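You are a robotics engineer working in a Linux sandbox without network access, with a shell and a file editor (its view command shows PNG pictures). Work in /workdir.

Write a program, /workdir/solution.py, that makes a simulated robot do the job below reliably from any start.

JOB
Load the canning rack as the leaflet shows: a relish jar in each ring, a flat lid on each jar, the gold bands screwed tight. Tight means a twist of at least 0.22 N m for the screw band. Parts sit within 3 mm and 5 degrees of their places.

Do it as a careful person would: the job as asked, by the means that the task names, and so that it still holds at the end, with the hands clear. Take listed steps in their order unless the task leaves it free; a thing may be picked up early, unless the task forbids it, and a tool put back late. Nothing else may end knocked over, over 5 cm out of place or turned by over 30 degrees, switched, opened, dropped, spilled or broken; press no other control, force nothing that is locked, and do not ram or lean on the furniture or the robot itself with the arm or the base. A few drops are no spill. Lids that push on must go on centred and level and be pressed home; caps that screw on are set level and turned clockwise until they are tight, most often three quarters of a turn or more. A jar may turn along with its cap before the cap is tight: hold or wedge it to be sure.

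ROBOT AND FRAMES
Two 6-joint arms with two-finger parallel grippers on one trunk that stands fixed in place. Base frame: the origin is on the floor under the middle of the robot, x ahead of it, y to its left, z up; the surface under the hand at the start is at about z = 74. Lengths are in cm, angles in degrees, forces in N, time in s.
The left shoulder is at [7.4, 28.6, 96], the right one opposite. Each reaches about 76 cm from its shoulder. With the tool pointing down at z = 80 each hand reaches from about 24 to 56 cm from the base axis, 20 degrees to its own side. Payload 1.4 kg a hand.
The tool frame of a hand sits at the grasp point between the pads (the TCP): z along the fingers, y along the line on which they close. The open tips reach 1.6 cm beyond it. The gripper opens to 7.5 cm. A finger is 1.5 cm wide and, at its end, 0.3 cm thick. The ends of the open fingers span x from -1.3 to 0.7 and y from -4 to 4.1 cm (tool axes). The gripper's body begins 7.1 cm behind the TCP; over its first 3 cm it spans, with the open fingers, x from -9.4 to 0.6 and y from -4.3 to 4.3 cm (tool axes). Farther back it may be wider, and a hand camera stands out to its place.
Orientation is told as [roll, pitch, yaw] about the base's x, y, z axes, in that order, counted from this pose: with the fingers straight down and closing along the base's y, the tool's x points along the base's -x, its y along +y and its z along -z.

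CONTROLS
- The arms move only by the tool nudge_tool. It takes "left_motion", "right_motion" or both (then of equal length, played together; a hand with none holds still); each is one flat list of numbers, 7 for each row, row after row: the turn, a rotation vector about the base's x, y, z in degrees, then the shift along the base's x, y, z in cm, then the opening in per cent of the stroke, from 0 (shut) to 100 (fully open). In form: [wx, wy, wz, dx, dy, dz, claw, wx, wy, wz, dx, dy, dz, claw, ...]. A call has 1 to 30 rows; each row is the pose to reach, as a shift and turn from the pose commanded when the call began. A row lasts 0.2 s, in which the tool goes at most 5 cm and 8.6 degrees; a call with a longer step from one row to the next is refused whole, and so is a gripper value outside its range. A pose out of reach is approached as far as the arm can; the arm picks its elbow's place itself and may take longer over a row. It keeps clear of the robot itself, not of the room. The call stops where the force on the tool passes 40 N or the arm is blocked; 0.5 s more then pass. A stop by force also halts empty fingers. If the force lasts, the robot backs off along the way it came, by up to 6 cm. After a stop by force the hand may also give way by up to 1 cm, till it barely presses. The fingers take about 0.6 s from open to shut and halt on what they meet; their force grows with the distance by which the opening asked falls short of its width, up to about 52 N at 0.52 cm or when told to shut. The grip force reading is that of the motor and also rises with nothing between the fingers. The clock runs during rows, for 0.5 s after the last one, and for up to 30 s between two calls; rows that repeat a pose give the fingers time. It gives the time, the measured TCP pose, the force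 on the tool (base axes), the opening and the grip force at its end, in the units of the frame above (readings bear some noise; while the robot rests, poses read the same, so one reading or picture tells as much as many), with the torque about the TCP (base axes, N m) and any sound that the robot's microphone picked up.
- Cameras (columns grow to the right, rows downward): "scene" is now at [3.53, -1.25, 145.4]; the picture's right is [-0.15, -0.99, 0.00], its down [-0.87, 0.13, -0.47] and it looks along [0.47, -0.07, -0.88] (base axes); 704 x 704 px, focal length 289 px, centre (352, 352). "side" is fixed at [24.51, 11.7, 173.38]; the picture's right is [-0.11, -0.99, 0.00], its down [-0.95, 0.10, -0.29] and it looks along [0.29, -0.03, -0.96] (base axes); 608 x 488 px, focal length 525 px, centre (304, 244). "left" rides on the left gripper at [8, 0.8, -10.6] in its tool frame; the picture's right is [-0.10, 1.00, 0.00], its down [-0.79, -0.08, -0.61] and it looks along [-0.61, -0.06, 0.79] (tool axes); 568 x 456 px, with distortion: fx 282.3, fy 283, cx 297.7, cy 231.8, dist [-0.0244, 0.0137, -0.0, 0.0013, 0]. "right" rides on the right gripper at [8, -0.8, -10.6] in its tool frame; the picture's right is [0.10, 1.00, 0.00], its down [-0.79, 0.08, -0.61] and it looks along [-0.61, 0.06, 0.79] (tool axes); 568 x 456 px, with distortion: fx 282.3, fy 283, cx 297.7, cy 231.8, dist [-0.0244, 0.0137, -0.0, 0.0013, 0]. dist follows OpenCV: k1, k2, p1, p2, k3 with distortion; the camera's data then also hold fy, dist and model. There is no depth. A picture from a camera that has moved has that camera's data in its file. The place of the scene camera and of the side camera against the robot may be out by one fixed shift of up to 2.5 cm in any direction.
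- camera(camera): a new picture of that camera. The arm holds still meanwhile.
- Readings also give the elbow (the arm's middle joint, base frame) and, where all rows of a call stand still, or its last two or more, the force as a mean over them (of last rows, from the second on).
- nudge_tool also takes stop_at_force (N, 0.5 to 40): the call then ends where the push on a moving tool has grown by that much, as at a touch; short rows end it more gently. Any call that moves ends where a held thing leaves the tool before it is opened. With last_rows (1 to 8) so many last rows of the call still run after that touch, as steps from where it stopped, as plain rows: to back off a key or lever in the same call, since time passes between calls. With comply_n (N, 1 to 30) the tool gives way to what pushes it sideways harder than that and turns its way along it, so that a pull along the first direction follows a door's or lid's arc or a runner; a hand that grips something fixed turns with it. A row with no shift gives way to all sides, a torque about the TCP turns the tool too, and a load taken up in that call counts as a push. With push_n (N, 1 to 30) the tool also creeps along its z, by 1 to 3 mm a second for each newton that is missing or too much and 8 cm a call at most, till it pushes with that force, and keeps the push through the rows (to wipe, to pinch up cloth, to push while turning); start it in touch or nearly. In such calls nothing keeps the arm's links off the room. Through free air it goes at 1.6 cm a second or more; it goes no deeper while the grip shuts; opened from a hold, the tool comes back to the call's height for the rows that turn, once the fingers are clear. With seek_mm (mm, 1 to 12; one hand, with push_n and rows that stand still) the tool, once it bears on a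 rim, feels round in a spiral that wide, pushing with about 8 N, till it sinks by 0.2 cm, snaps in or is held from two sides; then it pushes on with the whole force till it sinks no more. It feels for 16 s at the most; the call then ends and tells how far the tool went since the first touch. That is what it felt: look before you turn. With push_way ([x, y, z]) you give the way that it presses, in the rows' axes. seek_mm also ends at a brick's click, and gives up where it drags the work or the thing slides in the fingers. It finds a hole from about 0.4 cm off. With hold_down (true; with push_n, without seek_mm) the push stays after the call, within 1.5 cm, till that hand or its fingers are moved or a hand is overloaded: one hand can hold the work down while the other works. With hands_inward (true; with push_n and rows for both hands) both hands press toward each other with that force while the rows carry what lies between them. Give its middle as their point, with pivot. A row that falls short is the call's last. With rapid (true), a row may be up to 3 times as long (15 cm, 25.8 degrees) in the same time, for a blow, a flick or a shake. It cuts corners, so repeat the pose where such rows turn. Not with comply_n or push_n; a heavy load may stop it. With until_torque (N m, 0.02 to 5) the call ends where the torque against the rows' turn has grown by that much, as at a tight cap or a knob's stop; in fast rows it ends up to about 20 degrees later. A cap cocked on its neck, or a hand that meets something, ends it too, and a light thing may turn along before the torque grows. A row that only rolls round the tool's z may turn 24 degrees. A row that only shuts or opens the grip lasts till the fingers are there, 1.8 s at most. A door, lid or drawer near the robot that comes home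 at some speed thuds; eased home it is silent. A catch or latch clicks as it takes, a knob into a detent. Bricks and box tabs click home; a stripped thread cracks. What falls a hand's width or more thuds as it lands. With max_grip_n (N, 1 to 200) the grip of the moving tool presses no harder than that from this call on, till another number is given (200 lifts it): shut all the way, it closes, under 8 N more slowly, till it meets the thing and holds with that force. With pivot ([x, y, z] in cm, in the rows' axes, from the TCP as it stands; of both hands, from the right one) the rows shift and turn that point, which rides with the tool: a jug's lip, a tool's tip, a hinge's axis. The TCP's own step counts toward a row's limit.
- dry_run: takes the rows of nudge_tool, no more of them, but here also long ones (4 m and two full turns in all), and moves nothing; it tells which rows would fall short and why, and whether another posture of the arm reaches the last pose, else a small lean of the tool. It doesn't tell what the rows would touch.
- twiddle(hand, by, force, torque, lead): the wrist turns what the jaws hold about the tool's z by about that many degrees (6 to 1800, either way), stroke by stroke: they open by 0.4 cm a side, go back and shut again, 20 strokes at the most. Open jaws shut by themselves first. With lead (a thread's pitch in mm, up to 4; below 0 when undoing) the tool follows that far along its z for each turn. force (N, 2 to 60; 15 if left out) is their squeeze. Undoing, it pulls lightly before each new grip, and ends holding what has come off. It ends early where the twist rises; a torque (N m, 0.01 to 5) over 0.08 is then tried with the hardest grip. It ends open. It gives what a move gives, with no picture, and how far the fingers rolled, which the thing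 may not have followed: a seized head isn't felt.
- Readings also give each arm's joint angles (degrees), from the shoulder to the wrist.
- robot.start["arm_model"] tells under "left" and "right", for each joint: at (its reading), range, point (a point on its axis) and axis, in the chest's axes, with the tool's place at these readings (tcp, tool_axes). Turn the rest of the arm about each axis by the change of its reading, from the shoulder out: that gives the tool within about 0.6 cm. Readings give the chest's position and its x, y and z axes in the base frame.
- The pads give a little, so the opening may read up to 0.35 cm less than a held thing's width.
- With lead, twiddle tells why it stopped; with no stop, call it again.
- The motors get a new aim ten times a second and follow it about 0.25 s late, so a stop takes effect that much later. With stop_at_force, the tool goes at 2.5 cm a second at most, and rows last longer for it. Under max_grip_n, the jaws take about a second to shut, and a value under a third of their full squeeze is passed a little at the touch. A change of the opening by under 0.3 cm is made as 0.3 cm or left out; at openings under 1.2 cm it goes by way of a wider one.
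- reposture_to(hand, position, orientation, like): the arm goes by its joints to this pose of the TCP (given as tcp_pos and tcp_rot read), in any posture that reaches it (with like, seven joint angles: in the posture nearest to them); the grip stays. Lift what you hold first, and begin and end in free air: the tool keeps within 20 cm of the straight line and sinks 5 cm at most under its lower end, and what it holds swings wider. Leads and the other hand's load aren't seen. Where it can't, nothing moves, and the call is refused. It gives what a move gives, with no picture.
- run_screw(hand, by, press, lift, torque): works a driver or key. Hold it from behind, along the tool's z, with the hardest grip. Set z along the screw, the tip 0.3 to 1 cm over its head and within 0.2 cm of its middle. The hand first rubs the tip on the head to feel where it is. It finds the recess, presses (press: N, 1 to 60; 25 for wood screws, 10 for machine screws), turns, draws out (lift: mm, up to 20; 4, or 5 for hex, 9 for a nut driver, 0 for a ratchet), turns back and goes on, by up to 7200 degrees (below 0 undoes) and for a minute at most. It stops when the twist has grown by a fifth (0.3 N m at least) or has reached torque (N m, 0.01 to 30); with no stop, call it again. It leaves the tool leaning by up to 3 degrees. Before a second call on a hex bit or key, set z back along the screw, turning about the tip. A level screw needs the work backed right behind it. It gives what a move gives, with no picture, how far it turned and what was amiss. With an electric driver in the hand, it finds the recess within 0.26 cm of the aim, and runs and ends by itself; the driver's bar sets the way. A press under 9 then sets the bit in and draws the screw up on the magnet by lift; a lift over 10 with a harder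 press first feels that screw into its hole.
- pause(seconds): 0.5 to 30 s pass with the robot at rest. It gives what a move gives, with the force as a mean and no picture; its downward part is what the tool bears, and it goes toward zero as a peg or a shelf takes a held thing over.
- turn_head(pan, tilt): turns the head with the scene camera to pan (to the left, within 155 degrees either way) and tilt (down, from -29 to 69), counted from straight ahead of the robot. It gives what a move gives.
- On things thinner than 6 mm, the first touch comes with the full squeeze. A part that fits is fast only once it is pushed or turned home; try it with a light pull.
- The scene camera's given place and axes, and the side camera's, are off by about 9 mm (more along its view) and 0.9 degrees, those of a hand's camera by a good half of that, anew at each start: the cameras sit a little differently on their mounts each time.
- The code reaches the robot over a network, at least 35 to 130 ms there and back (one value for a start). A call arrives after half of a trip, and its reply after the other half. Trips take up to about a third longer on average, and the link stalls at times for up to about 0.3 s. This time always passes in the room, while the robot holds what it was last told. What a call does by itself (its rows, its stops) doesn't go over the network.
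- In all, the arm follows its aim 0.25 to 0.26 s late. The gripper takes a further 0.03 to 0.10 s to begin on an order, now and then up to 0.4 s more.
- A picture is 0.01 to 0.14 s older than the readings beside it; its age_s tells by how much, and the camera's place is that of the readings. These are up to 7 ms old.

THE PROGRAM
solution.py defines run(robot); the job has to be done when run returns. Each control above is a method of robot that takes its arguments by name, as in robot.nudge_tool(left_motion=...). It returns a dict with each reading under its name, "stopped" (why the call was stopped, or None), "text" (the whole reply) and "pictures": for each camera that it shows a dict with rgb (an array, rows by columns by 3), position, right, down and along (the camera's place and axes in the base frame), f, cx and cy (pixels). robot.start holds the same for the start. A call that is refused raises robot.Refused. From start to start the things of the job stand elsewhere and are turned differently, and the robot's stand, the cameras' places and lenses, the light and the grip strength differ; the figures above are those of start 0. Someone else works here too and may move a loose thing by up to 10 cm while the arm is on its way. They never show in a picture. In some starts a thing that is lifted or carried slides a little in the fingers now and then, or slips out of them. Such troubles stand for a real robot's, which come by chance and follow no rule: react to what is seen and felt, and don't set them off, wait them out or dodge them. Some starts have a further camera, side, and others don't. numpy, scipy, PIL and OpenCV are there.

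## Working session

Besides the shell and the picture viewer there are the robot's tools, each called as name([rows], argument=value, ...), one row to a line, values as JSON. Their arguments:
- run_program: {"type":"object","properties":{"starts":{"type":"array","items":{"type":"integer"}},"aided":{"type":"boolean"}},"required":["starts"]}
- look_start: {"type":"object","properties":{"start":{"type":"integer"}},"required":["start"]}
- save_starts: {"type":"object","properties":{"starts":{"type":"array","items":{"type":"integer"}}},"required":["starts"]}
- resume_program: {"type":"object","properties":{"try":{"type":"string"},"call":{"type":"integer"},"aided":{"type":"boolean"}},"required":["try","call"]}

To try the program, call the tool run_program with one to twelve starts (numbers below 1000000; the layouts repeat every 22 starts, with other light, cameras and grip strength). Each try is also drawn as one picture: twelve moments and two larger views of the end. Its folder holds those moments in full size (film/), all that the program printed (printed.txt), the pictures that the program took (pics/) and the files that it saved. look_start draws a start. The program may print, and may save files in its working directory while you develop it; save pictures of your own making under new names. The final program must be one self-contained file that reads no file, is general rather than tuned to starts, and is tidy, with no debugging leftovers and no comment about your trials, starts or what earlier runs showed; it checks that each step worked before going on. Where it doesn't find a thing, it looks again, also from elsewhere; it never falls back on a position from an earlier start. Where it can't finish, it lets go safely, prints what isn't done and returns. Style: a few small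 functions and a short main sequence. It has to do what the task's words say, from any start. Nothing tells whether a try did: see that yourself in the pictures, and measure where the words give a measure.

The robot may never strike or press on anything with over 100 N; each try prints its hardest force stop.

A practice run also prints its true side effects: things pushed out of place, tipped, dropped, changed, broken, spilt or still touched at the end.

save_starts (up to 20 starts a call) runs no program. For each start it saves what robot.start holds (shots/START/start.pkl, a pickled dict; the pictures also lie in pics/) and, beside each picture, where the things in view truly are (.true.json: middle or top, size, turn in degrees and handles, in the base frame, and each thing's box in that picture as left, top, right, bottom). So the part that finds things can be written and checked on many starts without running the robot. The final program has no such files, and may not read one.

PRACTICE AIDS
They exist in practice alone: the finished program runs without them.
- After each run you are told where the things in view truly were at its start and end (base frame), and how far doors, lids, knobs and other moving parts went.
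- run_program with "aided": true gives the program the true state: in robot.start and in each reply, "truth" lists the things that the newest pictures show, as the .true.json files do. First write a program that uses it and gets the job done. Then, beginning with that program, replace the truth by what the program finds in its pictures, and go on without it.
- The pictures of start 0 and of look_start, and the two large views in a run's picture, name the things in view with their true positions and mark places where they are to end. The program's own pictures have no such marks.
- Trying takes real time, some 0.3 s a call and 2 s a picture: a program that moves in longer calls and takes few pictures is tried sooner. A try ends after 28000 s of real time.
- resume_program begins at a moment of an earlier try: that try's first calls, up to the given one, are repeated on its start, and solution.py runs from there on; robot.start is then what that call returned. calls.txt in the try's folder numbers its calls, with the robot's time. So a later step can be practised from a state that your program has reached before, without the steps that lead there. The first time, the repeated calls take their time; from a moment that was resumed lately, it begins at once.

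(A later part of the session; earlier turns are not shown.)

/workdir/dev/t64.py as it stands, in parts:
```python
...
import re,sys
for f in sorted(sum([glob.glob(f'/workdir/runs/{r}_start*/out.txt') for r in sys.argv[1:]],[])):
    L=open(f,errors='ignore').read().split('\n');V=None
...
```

run_program(starts=[95,102,107,94,106,100,56,91], aided=true)

```text
start 95: the program ran to its end; ended at 597 s after 299 calls; force stops 0; side effects: cn band1 is still touched; picture: runs/048_start95/film.png
truly, at the start (base frame, cm): canning rack middle [38.5, 35.0, 76.6], turned -90.0 degrees; relish jar middle [29.0, 68.9, 77.9], turned 149.0 degrees; flat lid middle [25.0, 16.4, 76.4], turned -98.0 degrees; relish jar middle [50.0, 54.5, 77.9], turned 26.0 degrees; flat lid middle [23.9, 7.9, 76.4], turned -98.0 degrees; relish jar middle [47.7, 66.3, 77.9], turned -29.0 degrees; flat lid middle [33.4, 15.3, 76.4], turned -98.0 degrees; relish jar middle [22.0, 44.0, 77.9], turned 96.0 degrees; flat lid middle [32.2, 6.7, 76.4], turned -98.0 degrees; screw band middle [54.7, 32.9, 74.7], turned 20.0 degrees; screw band middle [45.1, 2.1, 74.7], turned -110.0 degrees; screw band middle [58.9, 1.8, 74.7], turned -75.0 degrees; screw band middle [43.2, 12.9, 74.7], turned 70.0 degrees; peg board middle [28.6, 11.6, 75.1], turned -98.0 degrees; white pizza box lid flap middle [37.5, -6.9, 74.1], turned to 0.0 degrees (shut 90.0, open 0.0); white pizza box left lid wing middle [27.4, -17.2, 74.1], turned to 0.0 degrees (shut 90.0, open 0.0)
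truly, at the end (base frame, cm): canning rack middle [38.5, 35.0, 76.6], turned -90.0 degrees; relish jar middle [29.0, 68.9, 77.9], turned 149.0 degrees; flat lid middle [25.0, 16.4, 76.4], turned -98.0 degrees; relish jar middle [50.0, 54.5, 77.9], turned 26.0 degrees; flat lid middle [23.9, 7.9, 76.4], turned -98.0 degrees; relish jar middle [47.7, 66.3, 77.9], turned -29.0 degrees; flat lid middle [43.2, 28.7, 82.8], turned 167.0 degrees; relish jar middle [43.4, 30.0, 78.7], turned 19.0 degrees; flat lid middle [32.2, 6.7, 76.4], turned -98.0 degrees; screw band middle [43.6, 30.2, 84.2], turned 12.0 degrees; screw band middle [45.1, 2.1, 74.7], turned -110.0 degrees; screw band middle [58.9, 1.8, 74.7], turned -75.0 degrees; screw band middle [43.2, 12.9, 74.7], turned 70.0 degrees; peg board middle [28.6, 11.6, 75.1], turned -98.0 degrees; white pizza box left back ear middle [26.5, -28.6, 74.1], turned to 0.0 degrees (shut 90.0, open 0.0); white pizza box left side middle [26.4, -40.2, 74.1], turned to 0.0 degrees (shut 90.0, open 0.0)
truly, parts that move: white pizza box lid flap turns from 90 (shut) to 0 (open) degrees: 0 at the start, 0 to 0 on the way, 0 at the end; white pizza box left lid wing turns from 90 (shut) to 0 (open) degrees: 0 at the start, 0 to 0 on the way, 0 at the end; white pizza box left back ear turns from 90 (shut) to 0 (open) degrees: 0 at the start, 0 to 0 on the way, 0 at the end; white pizza box left side turns from 90 (shut) to 0 (open) degrees: 0 at the start, 0 to 0 on the way, 0 at the end; white pizza box back wall turns from 90 (shut) to 0 (open) degrees: -0 at the start, -0 to -0 on the way, -0 at the end; white pizza box lid turns from 90 (shut) to 0 (open) degrees: 0 at the start, 0 to 0 on the way, 0 at the end

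start 102: the program ran to its end; ended at 549 s after 301 calls; force stops 0; side effects: cn band4 is still touched; picture: runs/048_start102/film.png
truly, at the start (base frame, cm): canning rack middle [53.3, 5.5, 76.6], turned -90.0 degrees; relish jar middle [32.0, 10.2, 77.9], turned 21.0 degrees; flat lid middle [28.7, -17.4, 76.4], turned -80.0 degrees; relish jar middle [36.6, 34.3, 77.9], turned 100.0 degrees; flat lid middle [30.2, -25.8, 76.4], turned -80.0 degrees; relish jar middle [50.9, 35.7, 77.9], turned -11.0 degrees; flat lid middle [37.0, -15.9, 76.4], turned -80.0 degrees; relish jar middle [54.3, 23.6, 77.9], turned 87.0 degrees; flat lid middle [38.5, -24.4, 76.4], turned -80.0 degrees; screw band middle [47.8, -11.3, 74.7], turned -97.0 degrees; screw band middle [34.9, -4.5, 74.7], turned 26.0 degrees; screw band middle [59.4, -30.3, 74.7], turned -46.0 degrees; screw band middle [49.3, -23.3, 74.7], turned -12.0 degrees; peg board middle [33.6, -20.9, 75.1], turned -80.0 degrees; white pizza box lid flap middle [42.5, -36.9, 74.1], turned to 0.0 degrees (shut 90.0, open 0.0); white pizza box left lid wing middle [32.4, -47.2, 74.1], turned to 0.0 degrees (shut 90.0, open 0.0)
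truly, at the end (base frame, cm): canning rack middle [48.1, 4.8, 76.6], turned -88.0 degrees; relish jar middle [52.9, 0.0, 78.7], turned -13.0 degrees; flat lid middle [28.7, -17.4, 76.4], turned -80.0 degrees; relish jar middle [36.6, 34.3, 77.9], turned 100.0 degrees; flat lid middle [47.0, 4.8, 75.0], turned -123.0 degrees; relish jar middle [50.9, 35.7, 77.9], turned -11.0 degrees; flat lid middle [37.0, -15.9, 76.4], turned -80.0 degrees; relish jar middle [54.3, 23.6, 77.9], turned 87.0 degrees; flat lid middle [38.5, -24.4, 76.4], turned -80.0 degrees; screw band middle [47.8, -11.3, 74.7], turned -97.0 degrees; screw band middle [34.9, -4.5, 74.7], turned 26.0 degrees; screw band middle [59.4, -30.3, 74.7], turned -46.0 degrees; screw band middle [52.9, 0.0, 82.8], turned 56.0 degrees; canning leaflet middle [77.4, 7.1, 87.3], turned -90.0 degrees; peg board middle [33.6, -20.9, 75.1], turned -80.0 degrees; white pizza box lid flap middle [42.5, -36.9, 74.1], turned to 0.0 degrees (shut 90.0, open 0.0)
truly, parts that move: white pizza box lid flap turns from 90 (shut) to 0 (open) degrees: 0 at the start, 0 to 0 on the way, 0 at the end; white pizza box left lid wing turns from 90 (shut) to 0 (open) degrees: 0 at the start, 0 to 0 on the way, 0 at the end; white pizza box lid turns from 90 (shut) to 0 (open) degrees: 0 at the start, 0 to 0 on the way, 0 at the end; white pizza box right lid wing turns from 90 (shut) to 0 (open) degrees: 0 at the start, 0 to 0 on the way, 0 at the end

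start 107: the program ran to its end; ended at 467 s after 232 calls; force stops 0; side effects: cn band3 is still touched; picture: runs/048_start107/film.png
truly, at the start (base frame, cm): canning rack middle [48.1, -5.4, 76.6], turned -136.0 degrees; relish jar middle [71.5, 14.8, 77.9], turned -1.0 degrees; flat lid middle [27.8, -12.1, 76.4], turned -148.0 degrees; relish jar middle [61.5, 22.4, 77.9], turned 25.0 degrees; flat lid middle [20.4, -16.6, 76.4], turned -148.0 degrees; relish jar middle [63.5, 3.8, 77.9], turned -120.0 degrees; flat lid middle [32.2, -19.2, 76.4], turned -148.0 degrees; relish jar middle [50.1, 15.9, 77.9], turned 136.0 degrees; flat lid middle [24.9, -23.8, 76.4], turned -148.0 degrees; screw band middle [40.1, 9.8, 74.7], turned 65.0 degrees; screw band middle [48.2, -43.7, 74.7], turned -30.0 degrees; screw band middle [40.8, -25.8, 74.7], turned 1.0 degrees; screw band middle [38.8, -39.2, 74.7], turned 26.0 degrees; peg board middle [26.3, -17.9, 75.1], turned -148.0 degrees; white pizza box lid flap middle [18.1, -35.0, 74.1], turned to 0.0 degrees (shut 90.0, open 0.0); white pizza box lid middle [10.6, -42.5, 74.1], turned to 0.0 degrees (shut 90.0, open 0.0)
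truly, at the end (base frame, cm): canning rack middle [48.1, -5.4, 76.6], turned -136.0 degrees; relish jar middle [71.5, 14.8, 77.9], turned -1.0 degrees; flat lid middle [27.8, -12.1, 76.4], turned -148.0 degrees; relish jar middle [61.5, 22.4, 77.9], turned 25.0 degrees; flat lid middle [20.4, -16.6, 76.4], turned -148.0 degrees; relish jar middle [63.5, 3.8, 77.9], turned -120.0 degrees; flat lid middle [43.4, -10.2, 76.2], turned -159.0 degrees; relish jar middle [41.3, -5.6, 78.7], turned 116.0 degrees; flat lid middle [24.9, -23.8, 76.4], turned -148.0 degrees; screw band middle [40.1, 9.8, 74.7], turned 65.0 degrees; screw band middle [41.3, -5.5, 82.7], turned 93.0 degrees; screw band middle [38.8, -39.2, 74.7], turned 26.0 degrees; peg board middle [26.3, -17.9, 75.1], turned -148.0 degrees; canning leaflet middle [71.1, -24.0, 87.3], turned -133.0 degrees; white pizza box lid flap middle [18.1, -35.0, 74.1], turned to 0.0 degrees (shut 90.0, open 0.0)
truly, parts that move: white pizza box lid flap turns from 90 (shut) to 0 (open) degrees: 0 at the start, 0 to 0 on the way, 0 at the end; white pizza box lid turns from 90 (shut) to 0 (open) degrees: 0 at the start, 0 to 0 on the way, 0 at the end

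start 94: the program ran to its end; ended at 598 s after 333 calls; force stops 0; side effects: cn band2 is still touched; picture: runs/048_start94/film.png
truly, at the start (base frame, cm): canning rack middle [47.6, -1.7, 76.6], turned -121.0 degrees; relish jar middle [60.5, 25.1, 77.9], turned -138.0 degrees; flat lid middle [24.7, -10.3, 76.4], turned -137.0 degrees; relish jar middle [69.2, -7.7, 77.9], turned 34.0 degrees; flat lid middle [18.5, -16.2, 76.4], turned -137.0 degrees; relish jar middle [61.2, 13.2, 77.9], turned -50.0 degrees; flat lid middle [30.5, -16.4, 76.4], turned -137.0 degrees; relish jar middle [75.1, 9.0, 77.9], turned 69.0 degrees; flat lid middle [24.2, -22.3, 76.4], turned -137.0 degrees; screw band middle [42.7, -25.7, 74.7], turned -125.0 degrees; screw band middle [28.2, -31.2, 74.7], turned -142.0 degrees; screw band middle [61.3, -15.7, 74.7], turned -48.0 degrees; screw band middle [43.4, -45.6, 74.7], turned -112.0 degrees; peg board middle [24.5, -16.3, 75.1], turned -137.0 degrees; white pizza box lid flap middle [18.1, -35.0, 74.1], turned to 0.0 degrees (shut 90.0, open 0.0); white pizza box lid middle [10.6, -42.5, 74.1], turned to 0.0 degrees (shut 90.0, open 0.0)
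truly, at the end (base frame, cm): canning rack middle [47.4, -1.8, 76.6], turned -120.0 degrees; relish jar middle [60.5, 25.1, 77.9], turned -138.0 degrees; flat lid middle [24.7, -10.3, 76.4], turned -137.0 degrees; relish jar middle [69.2, -7.7, 77.9], turned 34.0 degrees; flat lid middle [18.5, -16.2, 76.4], turned -137.0 degrees; relish jar middle [45.7, 4.8, 78.7], turned -74.0 degrees; flat lid middle [30.5, -16.4, 76.4], turned -137.0 degrees; relish jar middle [75.1, 9.0, 77.9], turned 69.0 degrees; flat lid middle [45.3, 4.3, 82.7], turned -119.0 degrees; screw band middle [42.7, -25.7, 74.7], turned -125.0 degrees; screw band middle [45.4, 4.9, 84.1], turned 23.0 degrees; screw band middle [61.3, -15.7, 74.7], turned -48.0 degrees; peg board middle [24.5, -16.3, 75.1], turned -137.0 degrees; canning leaflet middle [75.6, -24.6, 87.3], turned -137.0 degrees
truly, parts that move: white pizza box lid flap turns from 90 (shut) to 0 (open) degrees: 0 at the start, 0 to 0 on the way, 0 at the end; white pizza box lid turns from 90 (shut) to 0 (open) degrees: 0 at the start, 0 to 0 on the way, 0 at the end; white pizza box right lid wing turns from 90 (shut) to 0 (open) degrees: 0 at the start, 0 to 0 on the way, 0 at the end

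start 106: the program ran to its end; ended at 440 s after 220 calls; force stops 0; side effects: none; picture: runs/048_start106/film.png
truly, at the start (base frame, cm): canning rack middle [49.6, 16.7, 76.6], turned -87.0 degrees; relish jar middle [31.0, 26.5, 77.9], turned -123.0 degrees; flat lid middle [32.7, -19.9, 76.4], turned -79.0 degrees; relish jar middle [39.4, 36.8, 77.9], turned -6.0 degrees; flat lid middle [34.3, -28.3, 76.4], turned -79.0 degrees; relish jar middle [28.2, 13.7, 77.9], turned 64.0 degrees; flat lid middle [41.0, -18.3, 76.4], turned -79.0 degrees; relish jar middle [62.2, 36.1, 77.9], turned -139.0 degrees; flat lid middle [42.6, -26.7, 76.4], turned -79.0 degrees; screw band middle [59.1, -3.6, 74.7], turned -56.0 degrees; screw band middle [29.5, 1.9, 74.7], turned 51.0 degrees; screw band middle [63.3, -22.0, 74.7], turned -151.0 degrees; screw band middle [54.5, -23.8, 74.7], turned -3.0 degrees; peg board middle [37.7, -23.3, 75.1], turned -79.0 degrees; white pizza box lid flap middle [42.5, -36.9, 74.1], turned to 0.0 degrees (shut 90.0, open 0.0); white pizza box left lid wing middle [32.4, -47.2, 74.1], turned to 0.0 degrees (shut 90.0, open 0.0)
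truly, at the end (base frame, cm): canning rack middle [49.6, 16.7, 76.6], turned -87.0 degrees; relish jar middle [44.8, 21.2, 78.7], turned -108.0 degrees; flat lid middle [54.3, 21.9, 82.6], turned 72.0 degrees; relish jar middle [54.6, 12.1, 78.7], turned -29.0 degrees; flat lid middle [44.8, 21.2, 82.6], turned 47.0 degrees; relish jar middle [54.3, 21.9, 78.7], turned 112.0 degrees; flat lid middle [54.6, 12.1, 82.6], turned 19.0 degrees; relish jar middle [45.2, 11.7, 78.7], turned -162.0 degrees; flat lid middle [45.2, 11.7, 82.6], turned 51.0 degrees; screw band middle [59.1, -3.6, 74.7], turned -56.0 degrees; screw band middle [29.5, 1.9, 74.7], turned 51.0 degrees; screw band middle [63.3, -22.0, 74.7], turned -151.0 degrees; screw band middle [54.5, -23.8, 74.7], turned -3.0 degrees; white pizza box left lid wing middle [32.4, -47.2, 74.1], turned to 0.0 degrees (shut 90.0, open 0.0); peg board middle [37.7, -23.3, 75.1], turned -79.0 degrees; white pizza box lid flap middle [42.5, -36.9, 74.1], turned to 0.0 degrees (shut 90.0, open 0.0)
truly, parts that move: white pizza box lid flap turns from 90 (shut) to 0 (open) degrees: 0 at the start, 0 to 0 on the way, 0 at the end; white pizza box left lid wing turns from 90 (shut) to 0 (open) degrees: 0 at the start, 0 to 0 on the way, 0 at the end; white pizza box lid turns from 90 (shut) to 0 (open) degrees: 0 at the start, 0 to 0 on the way, 0 at the end; white pizza box right lid wing turns from 90 (shut) to 0 (open) degrees: 0 at the start, 0 to 0 on the way, 0 at the end

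start 100: the program ran to its end; ended at 243 s after 124 calls; force stops 0; side effects: none; picture: runs/048_start100/film.png
truly, at the start (base frame, cm): canning rack middle [44.3, 4.9, 76.6], turned 58.0 degrees; relish jar middle [61.5, 34.8, 77.9], turned 116.0 degrees; flat lid middle [25.9, -3.5, 76.4], turned -135.0 degrees; relish jar middle [53.8, 30.8, 77.9], turned -46.0 degrees; flat lid middle [19.8, -9.6, 76.4], turned -135.0 degrees; relish jar middle [58.9, 21.1, 77.9], turned -83.0 degrees; flat lid middle [31.8, -9.5, 76.4], turned -135.0 degrees; relish jar middle [80.3, 13.3, 77.9], turned -71.0 degrees; flat lid middle [25.7, -15.6, 76.4], turned -135.0 degrees; screw band middle [39.4, -16.6, 74.7], turned -137.0 degrees; screw band middle [30.6, -27.5, 74.7], turned -80.0 degrees; screw band middle [52.2, -21.6, 74.7], turned -44.0 degrees; screw band middle [56.3, -32.7, 74.7], turned -115.0 degrees; peg board middle [25.8, -9.6, 75.1], turned -135.0 degrees; white pizza box lid flap middle [18.1, -27.9, 74.1], turned to 0.0 degrees (shut 90.0, open 0.0); white pizza box right lid wing middle [17.9, -42.3, 74.1], turned to 0.0 degrees (shut 90.0, open 0.0)
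truly, at the end (base frame, cm): canning rack middle [44.3, 4.9, 76.6], turned 58.0 degrees; relish jar middle [42.9, 11.3, 78.7], turned 34.0 degrees; flat lid middle [25.9, -3.5, 76.4], turned -135.0 degrees; relish jar middle [51.1, 6.2, 78.7], turned -75.0 degrees; flat lid middle [19.8, -9.6, 76.4], turned -135.0 degrees; relish jar middle [45.9, -1.9, 78.7], turned -112.0 degrees; flat lid middle [31.8, -9.5, 76.4], turned -135.0 degrees; relish jar middle [37.6, 3.2, 78.7], turned -120.0 degrees; flat lid middle [25.7, -15.6, 76.4], turned -135.0 degrees; screw band middle [39.4, -16.6, 74.7], turned -137.0 degrees; screw band middle [30.6, -27.5, 74.7], turned -80.0 degrees; screw band middle [52.2, -21.6, 74.7], turned -44.0 degrees; screw band middle [56.3, -32.7, 74.7], turned -115.0 degrees; peg board middle [25.8, -9.6, 75.1], turned -135.0 degrees; white pizza box lid flap middle [18.1, -27.9, 74.1], turned to 0.0 degrees (shut 90.0, open 0.0); white pizza box right lid wing middle [17.9, -42.3, 74.1], turned to 0.0 degrees (shut 90.0, open 0.0)
truly, parts that move: white pizza box lid flap turns from 90 (shut) to 0 (open) degrees: 0 at the start, 0 to 0 on the way, 0 at the end; white pizza box right lid wing turns from 90 (shut) to 0 (open) degrees: 0 at the start, 0 to 0 on the way, 0 at the end; white pizza box lid turns from 90 (shut) to 0 (open) degrees: 0 at the start, 0 to 0 on the way, 0 at the end

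start 56: the program ran to its end; ended at 231 s after 114 calls; force stops 0; side effects: none; picture: runs/048_start56/film.png
truly, at the start (base frame, cm): canning rack middle [44.3, 4.9, 76.6], turned 58.0 degrees; relish jar middle [61.5, 34.8, 77.9], turned 116.0 degrees; flat lid middle [25.9, -3.5, 76.4], turned -135.0 degrees; relish jar middle [53.8, 30.8, 77.9], turned -46.0 degrees; flat lid middle [19.8, -9.6, 76.4], turned -135.0 degrees; relish jar middle [58.9, 21.1, 77.9], turned -83.0 degrees; flat lid middle [31.8, -9.5, 76.4], turned -135.0 degrees; relish jar middle [80.3, 13.3, 77.9], turned -71.0 degrees; flat lid middle [25.7, -15.6, 76.4], turned -135.0 degrees; screw band middle [39.4, -16.6, 74.7], turned -137.0 degrees; screw band middle [30.6, -27.5, 74.7], turned -80.0 degrees; screw band middle [52.2, -21.6, 74.7], turned -44.0 degrees; screw band middle [56.3, -32.7, 74.7], turned -115.0 degrees; peg board middle [25.8, -9.6, 75.1], turned -135.0 degrees; white pizza box lid flap middle [18.1, -27.9, 74.1], turned to 0.0 degrees (shut 90.0, open 0.0); white pizza box lid middle [10.6, -35.4, 74.1], turned to 0.0 degrees (shut 90.0, open 0.0)
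truly, at the end (base frame, cm): canning rack middle [44.3, 4.9, 76.6], turned 58.0 degrees; relish jar middle [37.7, 3.2, 78.7], turned 20.0 degrees; flat lid middle [25.9, -3.5, 76.4], turned -135.0 degrees; relish jar middle [45.8, -1.9, 78.7], turned -86.0 degrees; flat lid middle [19.8, -9.6, 76.4], turned -135.0 degrees; relish jar middle [51.2, 6.3, 78.7], turned -101.0 degrees; flat lid middle [31.8, -9.5, 76.4], turned -135.0 degrees; relish jar middle [42.8, 11.3, 78.7], turned -85.0 degrees; flat lid middle [25.7, -15.6, 76.4], turned -135.0 degrees; screw band middle [39.4, -16.6, 74.7], turned -137.0 degrees; screw band middle [30.6, -27.5, 74.7], turned -80.0 degrees; screw band middle [52.2, -21.6, 74.7], turned -44.0 degrees; screw band middle [56.3, -32.7, 74.7], turned -115.0 degrees; peg board middle [25.8, -9.6, 75.1], turned -135.0 degrees; white pizza box lid flap middle [18.1, -27.9, 74.1], turned to 0.0 degrees (shut 90.0, open 0.0); white pizza box right lid wing middle [17.9, -42.3, 74.1], turned to 0.0 degrees (shut 90.0, open 0.0)
truly, parts that move: white pizza box lid flap turns from 90 (shut) to 0 (open) degrees: 0 at the start, 0 to 0 on the way, 0 at the end; white pizza box lid turns from 90 (shut) to 0 (open) degrees: 0 at the start, 0 to 0 on the way, 0 at the end; white pizza box right lid wing turns from 90 (shut) to 0 (open) degrees: 0 at the start, 0 to 0 on the way, 0 at the end

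start 91: the program ran to its end; ended at 393 s after 172 calls; force stops 0; side effects: none; picture: runs/048_start91/film.png
truly, at the start (base frame, cm): canning rack middle [32.4, 41.0, 76.6], turned -90.0 degrees; relish jar middle [29.4, 59.5, 77.9], turned 49.0 degrees; flat lid middle [19.7, 22.0, 76.4], turned -92.0 degrees; relish jar middle [50.5, 56.9, 77.9], turned 121.0 degrees; flat lid middle [19.4, 13.4, 76.4], turned -92.0 degrees; relish jar middle [21.5, 41.7, 77.8], turned -102.0 degrees; flat lid middle [28.1, 21.7, 76.4], turned -92.0 degrees; relish jar middle [53.1, 70.2, 77.9], turned -21.0 degrees; flat lid middle [27.8, 13.1, 76.4], turned -92.0 degrees; screw band middle [38.6, 21.1, 74.7], turned 173.0 degrees; screw band middle [39.1, 10.4, 74.7], turned 54.0 degrees; screw band middle [49.8, 36.0, 74.7], turned -140.0 degrees; screw band middle [49.5, 8.1, 74.7], turned -143.0 degrees; white pizza box lid flap middle [32.5, -1.9, 74.1], turned to 0.0 degrees (shut 90.0, open 0.0); white pizza box left lid wing middle [22.4, -12.2, 74.1], turned to 0.0 degrees (shut 90.0, open 0.0); peg board middle [23.7, 17.5, 75.1], turned -92.0 degrees
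truly, at the end (base frame, cm): canning rack middle [32.4, 41.0, 76.6], turned -90.0 degrees; relish jar middle [29.4, 59.5, 77.9], turned 49.0 degrees; flat lid middle [19.7, 22.0, 76.4], turned -92.0 degrees; relish jar middle [50.5, 56.9, 77.9], turned 121.0 degrees; flat lid middle [19.4, 13.4, 76.4], turned -92.0 degrees; relish jar middle [21.5, 41.7, 77.8], turned -102.0 degrees; flat lid middle [28.1, 21.7, 76.4], turned -92.0 degrees; relish jar middle [53.1, 70.2, 77.9], turned -21.0 degrees; flat lid middle [27.8, 13.1, 76.4], turned -92.0 degrees; screw band middle [38.6, 21.1, 74.7], turned 173.0 degrees; screw band middle [39.1, 10.4, 74.7], turned 54.0 degrees; screw band middle [49.8, 36.0, 74.7], turned -140.0 degrees; screw band middle [49.5, 8.1, 74.7], turned -143.0 degrees; white pizza box left side middle [21.4, -35.2, 74.1], turned to 0.0 degrees (shut 90.0, open 0.0); white pizza box middle [32.5, -35.2, 74.1], turned 0.0 degrees; white pizza box left back ear middle [21.5, -23.6, 74.1], turned to 0.0 degrees (shut 90.0, open 0.0)
truly, parts that move: white pizza box lid flap turns from 90 (shut) to 0 (open) degrees: 0 at the start, 0 to 0 on the way, 0 at the end; white pizza box left lid wing turns from 90 (shut) to 0 (open) degrees: 0 at the start, 0 to 0 on the way, 0 at the end; white pizza box left side turns from 90 (shut) to 0 (open) degrees: 0 at the start, 0 to 0 on the way, 0 at the end; white pizza box left back ear turns from 90 (shut) to 0 (open) degrees: 0 at the start, 0 to 0 on the way, 0 at the end; white pizza box lid turns from 90 (shut) to 0 (open) degrees: 0 at the start, 0 to 0 on the way, 0 at the end
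```

```bash
cd /workdir; grep -a "EXP\|TROUBLE" runs/048*/out.txt | cut -c10-230 | sed 's/  */ /g; s/\/out.txt//; s/ y-*[0-9]* / /g'; grep -a "NEXT jar \[\(79\|8\)" -A16 runs/048_start{100,56}/out.txt | cut -c10-200; grep -a "note\|FALLEN" runs/048_start91/out.txt | cut -c1-200
```

```text
start102:110 EXP (0.4, 9, 8) FAIL t19 [ 0. 0. -0.] t0 band [0.2 0.2 1.8] t0 => [0.3 0.3 0.1] t5 band [0.4 0.3 1.1] t0 [-0.07 -0.14 -0.19]
start102:130 EXP (0.65, 9, 10) FAIL t23 [0.3 0.3 0.1] t5 band [0. 0.2 1.7] t1 => [0.5 0. 0.1] t5 band [0.4 0. 1.1] t0 [ 0.02 -0.1 -0.2 -0.21]
start102:142 EXP (0.4, 5, 8) ok t12 [0.3 0.1 0.1] t4 band [-0.1 0.1 1.8] t0 => [ 0. 0. -0.] t0 band [0. 0. 0.6] t1 [-0.58 -0.71]
start102:161 EXP (0.4, 9, 8) ok t19 [-0.1 0.1 -0. ] t0 band [0.1 0.2 1.8] t0 => [ 0. 0.1 -0. ] t1 band [0. 0.1 0.5] t1 [-0.11 -0.73 -0.78]
start102:180 EXP (0.65, 9, 10) FAIL t23 [ 0. 0. -0.] t0 band [0. 0.1 1.9] t0 => [0.4 0. 0.1] t4 band [0.3 0. 1.2] t1 [-0.06 -0.03 -0.2 -0.19]
start102:196 EXP (0.4, 5, 8) ok t12 [0.5 0. 0.1] t4 band [0. 0.4 2. ] t0 => [ 0. 0. -0.] t0 band [0. 0. 0.7] t1 [-0.5 -0.6]
start102:217 EXP (0.4, 9, 8) FAIL t19 [ 0. 0.1 -0. ] t0 band [0. 0.2 1.8] t0 => [-0.7 -0.2 0.1] t7 band [-0.6 -0.1 1.1] t0 [-0.15 -0.2 -0.25]
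start102:231 EXP (0.65, 9, 10) FAIL t23 [-0.7 -0.2 0.1] t8 band [-0.1 0.1 1.8] t0 => [-2. 0.6 0.2] t0 band [-0.1 0.1 1.5] t0 [0.14 0.19 0.11 0.12]
start102:258 EXP (0.4, 5, 8) FAIL t12 [-2. 0.6 0.2] t0 band [-0.1 0.3 1.9] t0 => [-2. 0.7 0.2] t0 band [0. 0.3 1.5] t0 [0.04 0.04]
start102:278 EXP (0.4, 9, 8) FAIL t19 [-2.1 0.7 0.2] t0 band [-0.1 -0.1 1.6] t0 => [-2.3 1.2 0.2] t0 band [ 0.2 -0.2 1.5] t0 [0.06 0.05 0.01]
start102: log('EXP',s,'ok' if lag(arm)<-.45 else 'FAIL',f't{CLOCK[0]-t:.0f}',st.split('lid')[1].split('rack')[0],'=>',stack(STATE['ring']).split('lid')[1].split('rack')[0],np.array(lags))
start107:34 TROUBLE the jar is not where it was @ ['work', 'load_next', 'find_again']
start107:108 EXP (0.4, 9, 8) ok t19 [ 0. 0. -0.] t0 band [0.2 0.2 1.7] t1 => [ 0. 0. -0.] t1 band [0. 0. 0.5] t1 [-0.04 -0.65 -0.68]
start107:122 EXP (0.65, 9, 10) ok t23 [ 0. -0.1 -0. ] t0 band [0.3 0.1 1.8] t0 => [ 0.1 -0.1 -0. ] t0 band [0. 0. 0.5] t0 [-0.06 -0.23 -0.77 -0.78]
start107:136 EXP (0.4, 5, 8) FAIL t12 [ 0. -0.1 -0. ] t0 band [0.2 0.1 1.8] t0 => [0.1 0.3 0.1] t3 band [0.2 0.2 1.1] t0 [-0.08 -0.13]
start107:149 EXP (0.4, 9, 8) ok t19 [0.1 0.3 0.1] t3 band [0.1 0.2 1.7] t0 => [-0.1 0. -0. ] t0 band [0. 0. 0.5] t0 [-0.08 -0.1 -0.72]
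start107:163 EXP (0.65, 9, 10) FAIL t23 [ 0. -0.1 -0. ] t0 band [0.1 0.3 1.6] t0 => [-0.4 -0.2 0.1] t5 band [-0.3 -0.1 1.1] t0 [ 0.22 -0.06 -0.05 -0.08]
start107:175 EXP (0.4, 5, 8) FAIL t12 [-0.4 -0.2 0.1] t4 band [0.3 0.2 1.6] t0 => [-0.3 -0.3 0.2] t1 band [0.4 0.3 1.5] t1 [0.32 0.29]
start107:187 EXP (0.4, 9, 8) FAIL t19 [-0.4 -0.4 0.1] t5 band [0.1 0.1 1.7] t0 => [-0.6 -0.5 0.2] t0 band [0. 0.2 1.5] t0 [0.27 0.27 0.21]
start107:208 EXP (0.65, 9, 10) FAIL t23 [-0.6 -0.4 0.1] t6 band [0.1 0. 1.8] t0 => [ 0.9 -2.1 0.2] t1 band [0.2 0. 1.4] t1 [0.2 0.2 0.14 0.14]
start107:220 EXP (0.4, 5, 8) FAIL t12 [ 0.7 -2.2 0.2] t0 band [0. 0.1 1.8] t1 => [ 1.2 -2.5 0.2] t1 band [0.1 0.3 1.4] t1 [0.2 0.17]
start107: log('EXP',s,'ok' if lag(arm)<-.45 else 'FAIL',f't{CLOCK[0]-t:.0f}',st.split('lid')[1].split('rack')[0],'=>',stack(STATE['ring']).split('lid')[1].split('rack')[0],np.array(lags))
start91:52 TROUBLE the left arm stopped: out of reach @ ['work', 'survey', 'look_down', 'travel', 'follow', 'send']
start91:86 TROUBLE the left arm stopped: out of reach @ ['recover', 'survey', 'look_down', 'travel', 'follow', 'send']
start91:120 TROUBLE the left arm stopped: out of reach @ ['recover', 'survey', 'look_down', 'travel', 'follow', 'send']
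start91:154 TROUBLE the left arm stopped: out of reach @ ['recover', 'survey', 'look_down', 'travel', 'follow', 'send']
start94:101 EXP (0.4, 9, 8) ok t18 [ 0.1 0. -0. ] t0 band [0. 0.1 1.8] t0 => [ 0. 0. -0.] t1 band [0. 0.1 0.5] t1 [-0.05 -0.5 -0.78]
start94:124 EXP (0.65, 9, 10) FAIL t22 [ 0. 0.1 -0. ] t0 band [0. 0.3 1.8] t0 => [-0.2 0.3 0.1] t3 band [-0.2 0.2 1.1] t0 [-0.04 -0.18 -0.3 -0.26]
start94:142 EXP (0.4, 5, 8) ok t11 [-0.2 0.3 0.1] t4 band [0. 0.2 1.9] t0 => [-0.1 0. -0. ] t0 band [0. 0. 0.7] t0 [-0.4 -0.63]
start94:162 EXP (0.4, 9, 8) FAIL t18 [-0.1 0. -0. ] t0 band [0. 0.5 1.8] t0 => [ 0. 0.1 -0. ] t0 band [0. 0.6 1.2] t0 [-0.04 0.01 -0.04]
start94:176 EXP (0.65, 9, 10) ok t22 [ 0. 0.1 -0. ] t0 band [0. 0.2 1.8] t0 => [ 0. 0. -0.] t0 band [0.1 0. 0.5] t0 [-0.03 -0.18 -0.86 -0.83]
start94:196 EXP (0.4, 5, 8) FAIL t11 [-0.1 -0.1 -0. ] t0 band [0. 0.3 1.8] t0 => [ 0. -0.1 -0. ] t0 band [-0.1 0.4 1.2] t0 [-0.09 -0.09]
start94:214 EXP (0.4, 9, 8) ok t18 [ 0. -0.1 -0. ] t0 band [-0.2 0.1 1.8] t0 => [ 0. -0.1 -0. ] t0 band [0. 0. 0.5] t0 [-0.08 -0.72 -0.77]
start94:226 EXP (0.65, 9, 10) FAIL t22 [ 0. 0. -0.] t0 band [-0.2 0.3 1.6] t0 => [-0.8 0.1 0.1] t7 band [-0.9 0.2 1.1] t0 [-0.08 -0.11 -0.19 -0.16]
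start94:242 EXP (0.4, 5, 8) FAIL t11 [-0.8 0.1 0.1] t7 band [-0.1 0.2 1.8] t0 => [-0.9 0.4 0.2] t0 band [-0.1 0.2 1.5] t0 [0.18 0.15]
start94:254 EXP (0.4, 9, 8) FAIL t18 [-0.9 0.3 0.2] t6 band [-0.1 0.1 1.7] t0 => [-0.5 0.6 0.2] t0 band [-0.1 0. 1.5] t0 [0.16 0.15 0.13]
start94:268 EXP (0.65, 9, 10) ok t22 [-0.5 0.6 0.1] t6 band [-0.2 0. 1.6] t0 => [ 0. 0. -0.] t1 band [0. 0.1 0.5] t1 [-0.18 -0.12 -0.78 -0.78]
start94:285 EXP (0.4, 5, 8) FAIL t11 [-0.1 -0.1 -0. ] t0 band [-0.2 0.1 1.9] t0 => [ 0. -0.1 -0. ] t0 band [-0.4 0.1 1.3] t0 [-0.03 -0.08]
start94:297 EXP (0.4, 9, 8) ok t18 [ 0. -0.1 -0. ] t0 band [-0.1 0. 1.7] t0 => [-0.1 0. -0. ] t0 band [-0.1 0. 0.7] t0 [-0.14 -0.41 -0.62]
start94:319 EXP (0.65, 9, 10) FAIL t22 [-0.1 0. -0. ] t0 band [-0.2 0.1 1.9] t0 => [-0.2 -0.5 0.1] t5 band [-0.2 -0.4 1.1] t1 [-0.03 -0.13 -0.13 -0.15]
start94:331 EXP (0.4, 5, 8) FAIL t11 [-0.2 -0.5 0.1] t6 band [0. 0.1 1.8] t2 => [-0.4 -0.5 0.2] t2 band [-0.1 0.2 1.5] t2 [0.26 0.22]
start95:49 TROUBLE the lid is not where it was @ ['work', 'load_next', 'find_again']
start95:83 TROUBLE the band is not where it was @ ['work', 'load_next', 'find_again']
start95:114 EXP (0.4, 9, 8) FAIL t18 [ 0. 0. -0.] t0 band [0.2 0.2 1.6] t0 => [0.3 0.1 0.1] t4 band [0.3 0. 1.1] t0 [-0.02 -0.05 -0.03]
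start95:130 EXP (0.65, 9, 10) ok t23 [0.3 0.1 0.1] t3 band [0.3 0.1 1.6] t1 => [ 0.1 0. -0. ] t1 band [0. 0. 0.5] t1 [-0.13 -0.73 -0.69 -0.75]
start95:146 EXP (0.4, 5, 8) FAIL t12 [ 0. 0.1 -0. ] t0 band [0.3 0.1 1.6] t0 => [ 0. 0. -0.] t0 band [ 0.4 -0.1 1.3] t0 [0.07 0.07]
start95:162 EXP (0.4, 9, 8) ok t18 [ 0. 0. -0.] t0 band [0.2 0.1 1.6] t0 => [ 0.1 0. -0. ] t0 band [0. 0. 0.5] t0 [-0.06 -0.69 -0.67]
start95:178 EXP (0.65, 9, 10) FAIL t23 [ 0. -0.1 -0. ] t0 band [0.2 0.1 1.6] t0 => [-0.3 0.5 0.1] t6 band [-0.3 0.4 1.2] t1 [-0. -0.04 0.01 -0.02]
start95:194 EXP (0.4, 5, 8) FAIL t11 [-0.2 0.5 0.1] t5 band [0.2 0.1 1.8] t0 => [0.3 0.4 0.1] t6 band [0.3 0.3 1.1] t0 [-0.12 -0.15]
start95:206 EXP (0.4, 9, 8) FAIL t18 [0.3 0.4 0.1] t5 band [0. 0. 1.8] t0 => [0.8 0.2 0.2] t0 band [0.4 0.1 1.4] t1 [0.18 0.16 0.15]
start95:218 EXP (0.65, 9, 10) ok t23 [0.4 0.3 0.1] t4 band [0.1 0.1 1.9] t0 => [ 0. 0. -0.] t1 band [0. 0. 0.5] t1 [ 0.04 -0.1 -0.72 -0.7 ]
start95:232 EXP (0.4, 5, 8) ok t12 [ 0. -0.1 -0. ] t0 band [-0.1 0.1 1.6] t1 => [ 0.1 0.1 -0. ] t1 band [0.1 0.1 0.5] t1 [-0.67 -0.68]
start95:242 EXP (0.4, 9, 8) ok t18 [ 0. 0. -0.] t0 band [0.1 0.1 1.6] t0 => [ 0. 0. -0.] t0 band [0. 0. 0.5] t0 [-0.37 -0.63 -0.6 ]
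start95:257 EXP (0.65, 9, 10) FAIL t23 [-0.1 0. -0. ] t0 band [0.1 0. 1.8] t1 => [-0.5 0.2 0.1] t7 band [-0.4 0.1 1.1] t1 [ 0.07 -0.06 -0.03 -0.07]
start95:266 EXP (0.4, 5, 8) FAIL t11 [-0.5 0.2 0.1] t5 band [0. 0.1 1.6] t0 => [-0.5 0. 0.2] t0 band [0.2 0. 1.5] t0 [0.23 0.2 ]
start95:279 EXP (0.4, 9, 8) FAIL t18 [-0.6 0. 0.1] t6 band [0.1 0.1 1.8] t1 => [-0.6 -0.2 0.2] t0 band [ 0.3 -0.1 1.5] t0 [0.28 0.26 0.24]
start95:289 EXP (0.65, 9, 10) FAIL t23 [-0.7 -0.1 0.1] t6 band [0.3 0.2 1.6] t0 => [-0.3 -1.3 0.2] t1 band [0.4 0. 1.5] t1 [0.27 0.29 0.25 0.26]
start95:297 EXP (0.4, 5, 8) FAIL t11 [-0.4 -1.3 0.2] t0 band [0.3 0.2 1.8] t0 => [-0.1 -1.4 0.2] t0 band [0.4 0.1 1.5] t0 [0.22 0.25]
start100/out.txt:84 NEXT jar [79.24 13.09 74.  ] lN p72 h-13 c9.4 ring 1
start100/out.txt-87  note#22  j(80,15)1.4 [1, 4, 4]
start100/out.txt-87  plan lN p75 h-12 c13.5 -> None
start100/out.txt-88    far [-0.03 -0.03  0.03] [ 0.24  0.31 -0.15] slack 5.05 [-1.4, -0.4, 0.9] [0. 0. 0.] [([80.3, 13.3, 77.9], 0, -71.0)]
start100/out.txt-89    fit#23 jar moved [-0.25 -0.21  0.15] s0.29 err [-0.22  1.15  0.15] t0
start100/out.txt-90    far [-0.05  0.03  0.01] [ 0.18 -0.06  0.15] slack 1.05 [-4.6, 1.2, 1.6] [0. 0. 0.] [([80.3, 13.3, 77.9], 0, -71.0)]
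start100/out.txt-92    far [0.03 0.06 0.08] [ 0.13 -0.05 -0.05] slack 0.98 [-1.1, 0.1, 0.6] [0. 0. 0.] [([80.3, 13.4, 77.9], 0, -71.0)]
start100/out.txt-92    shut w5.0 trim[0. 0. 0.]
start100/out.txt-94    far [-0.13  0.06 -0.38] [ 0.21  0.23 -0.15] slack 2.07 [5.2, -1.2, -3.4] [0. 0. 0.] [([79.2, 13.6, 78.7], 1, -71.0)]
start100/out.txt-94  SETDOWN [58. 23. 74.] -27.66680426181418
start100/out.txt-104 STEP [1, 0, 1, 1]
start100/out.txt-104 NEXT jar [58. 23. 74.] l p20 h-8 c0.0 ring 1
start100/out.txt-107  note#26  j(58,23)0.8 [1, 4, 4]
start100/out.txt-107  plan l p20 h-8 c0.0 -> l p20 h-40 c3.3
start100/out.txt-110    fit#27 jar moved [-0.05  0.17  0.11] s0.45 err [-0.4   0.89  0.12] t0
start100/out.txt-115    shut w5.76 trim[-0.06 -0.07  0.15]
start100/out.txt-118    sight#28 True err [-0.21  0.58 -0.03] 0.8
29  note#12  j(29,58)1.5 l(28,22)0.4 l(27,14)0.7 l(20,14)0.5 l(20,22)0.2 b(38,21)0.8 b(49,35)1.0 b(49,8)0.9 b(38,11)0.8 [1, 4, 4]
31  note#13  j(29,58)1.5 l(27,14)0.7 l(20,22)0.3 l(20,14)0.5 l(27,22)0.6 b(49,8)0.9 b(38,11)0.9 [1, 4, 4]
34  note#14  j(29,58)1.5 l(28,22)0.4 l(27,14)0.7 l(20,14)0.6 l(20,22)0.3 b(38,21)0.8 b(38,11)0.9 b(49,35)1.1 b(49,8)0.9 [1, 4, 4]
37  note#15  j(29,60)0.6 l(48,36)24.5 [1, 4, 4]
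39  note#16  l(28,22)0.3 l(28,13)0.3 l(38,11)10.1 b(38,21)0.3 b(50,36)0.3 [1, 4, 4]
41  note#17  j(50,57)0.6 b(50,36)0.5 [2, 4, 4]
43  note#18  b(50,36)0.2 b(39,10)0.2 b(38,21)0.2 [2, 4, 4]
45  note#19  [2, 4, 4]
47  note#20  j(29,60)0.6 j(50,57)0.8 [2, 4, 4]
49  note#21  l(28,22)0.3 l(19,22)0.3 [2, 4, 4]
51  note#22  j(29,60)0.7 [2, 4, 4]
61  note#24  j(29,58)1.4 l(28,22)0.4 l(27,13)0.5 l(20,14)0.6 l(20,22)0.3 b(38,21)0.8 b(49,8)0.9 b(38,11)0.8 b(49,35)1.0 [2, 4, 4]
63  note#25  j(29,58)1.6 l(27,14)0.7 l(20,14)0.6 l(20,22)0.2 l(27,22)0.6 b(49,8)0.9 b(38,11)0.8 [2, 4, 4]
66  note#26  j(29,58)1.4 l(28,22)0.4 l(27,14)0.6 l(20,14)0.6 l(20,22)0.2 b(38,21)0.8 b(38,11)0.8 b(49,35)1.1 b(49,8)0.9 [2, 4, 4]
69  note#27  j(29,60)0.6 l(48,36)24.4 [2, 4, 4]
71  note#28  l(28,22)0.3 l(28,13)0.3 l(38,11)10.0 b(38,21)0.3 b(49,36)0.3 [2, 4, 4]
73  note#29  j(50,57)0.6 b(49,36)0.5 [2, 4, 4]
75  note#30  b(50,36)0.2 b(39,10)0.1 b(38,21)0.2 [2, 4, 4]
77  note#31  [2, 4, 4]
79  note#32  j(29,60)0.6 j(50,57)0.8 [2, 4, 4]
81  note#33  l(28,22)0.3 l(19,22)0.3 [2, 4, 4]
83  note#34  j(50,57)0.6 [2, 4, 4]
85  note#35  j(29,60)0.7 [2, 4, 4]
95  note#37  j(29,58)1.5 l(28,22)0.5 l(27,14)0.6 l(20,14)0.6 l(20,22)0.3 b(38,21)0.7 b(49,8)0.9 b(49,35)1.0 b(38,11)0.8 [2, 4, 4]
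97  note#38  j(29,58)1.6 l(27,14)0.7 l(20,14)0.6 l(20,22)0.4 l(28,22)0.6 b(49,8)0.9 b(38,11)0.9 [2, 4, 4]
100  note#39  j(29,58)1.5 l(28,22)0.4 l(27,14)0.6 l(20,14)0.6 l(20,22)0.2 b(49,8)0.9 b(49,35)1.1 b(38,21)0.8 b(38,11)0.8 [2, 4, 4]
103  note#40  j(29,60)0.6 l(48,36)24.5 [2, 4, 4]
105  note#41  l(28,22)0.3 l(28,13)0.3 l(38,11)10.0 b(38,21)0.3 b(49,36)0.4 [2, 4, 4]
107  note#42  j(50,57)0.7 b(49,36)0.5 [2, 4, 4]
109  note#43  b(50,36)0.2 b(39,10)0.1 b(38,21)0.2 [2, 4, 4]
111  note#44  [2, 4, 4]
113  note#45  j(29,60)0.6 j(50,57)1.1 [2, 4, 4]
115  note#46  l(28,22)0.3 l(19,22)0.3 [2, 4, 4]
117  note#47  j(50,57)0.6 [2, 4, 4]
119  note#48  j(29,60)0.7 [2, 4, 4]
129  note#50  j(29,58)1.4 l(28,22)0.4 l(27,14)0.7 l(20,14)0.6 l(20,22)0.2 b(38,21)0.7 b(49,8)0.9 b(49,35)1.0 b(38,11)0.8 [2, 4, 4]
131  note#51  j(29,58)1.5 l(27,14)0.7 l(20,14)0.6 l(20,22)0.4 l(28,22)0.6 b(49,8)0.9 b(38,11)0.8 [2, 4, 4]
134  note#52  j(29,58)1.5 l(28,22)0.4 l(27,14)0.6 l(20,14)0.6 l(20,22)0.3 b(38,21)0.7 b(49,35)1.1 b(49,8)0.9 b(38,11)0.8 [2, 4, 4]
137  note#53  j(29,60)0.6 l(48,36)24.5 [2, 4, 4]
139  note#54  l(28,22)0.3 l(28,13)0.3 l(38,11)10.0 b(38,21)0.3 b(49,36)0.4 [2, 4, 4]
141  note#55  j(50,57)0.6 b(49,36)0.5 [2, 4, 4]
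143  note#56  b(50,36)0.2 b(39,10)0.2 b(38,21)0.2 [2, 4, 4]
145  note#57  [2, 4, 4]
147  note#58  j(29,60)0.6 j(50,57)0.8 [2, 4, 4]
149  note#59  l(28,22)0.3 l(19,22)0.3 [2, 4, 4]
151  note#60  j(50,57)0.6 [2, 4, 4]
153  note#61  j(29,60)0.7 [2, 4, 4]
163  note#63  j(29,58)1.4 l(28,22)0.4 l(27,14)0.7 l(20,14)0.6 l(20,22)0.3 b(38,21)0.7 b(49,35)1.1 b(49,8)0.9 b(38,11)0.8 [2, 4, 4]
165  note#64  j(29,58)1.5 l(27,14)0.7 l(20,14)0.5 l(20,22)0.2 l(27,22)0.8 b(49,8)0.9 b(38,11)0.9 [2, 4, 4]
168  note#65  j(29,58)1.4 l(28,22)0.4 l(27,14)0.6 l(20,14)0.6 l(20,22)0.3 b(38,21)0.8 b(49,8)0.9 b(38,11)0.8 b(49,35)1.1 [2, 4, 4]
```

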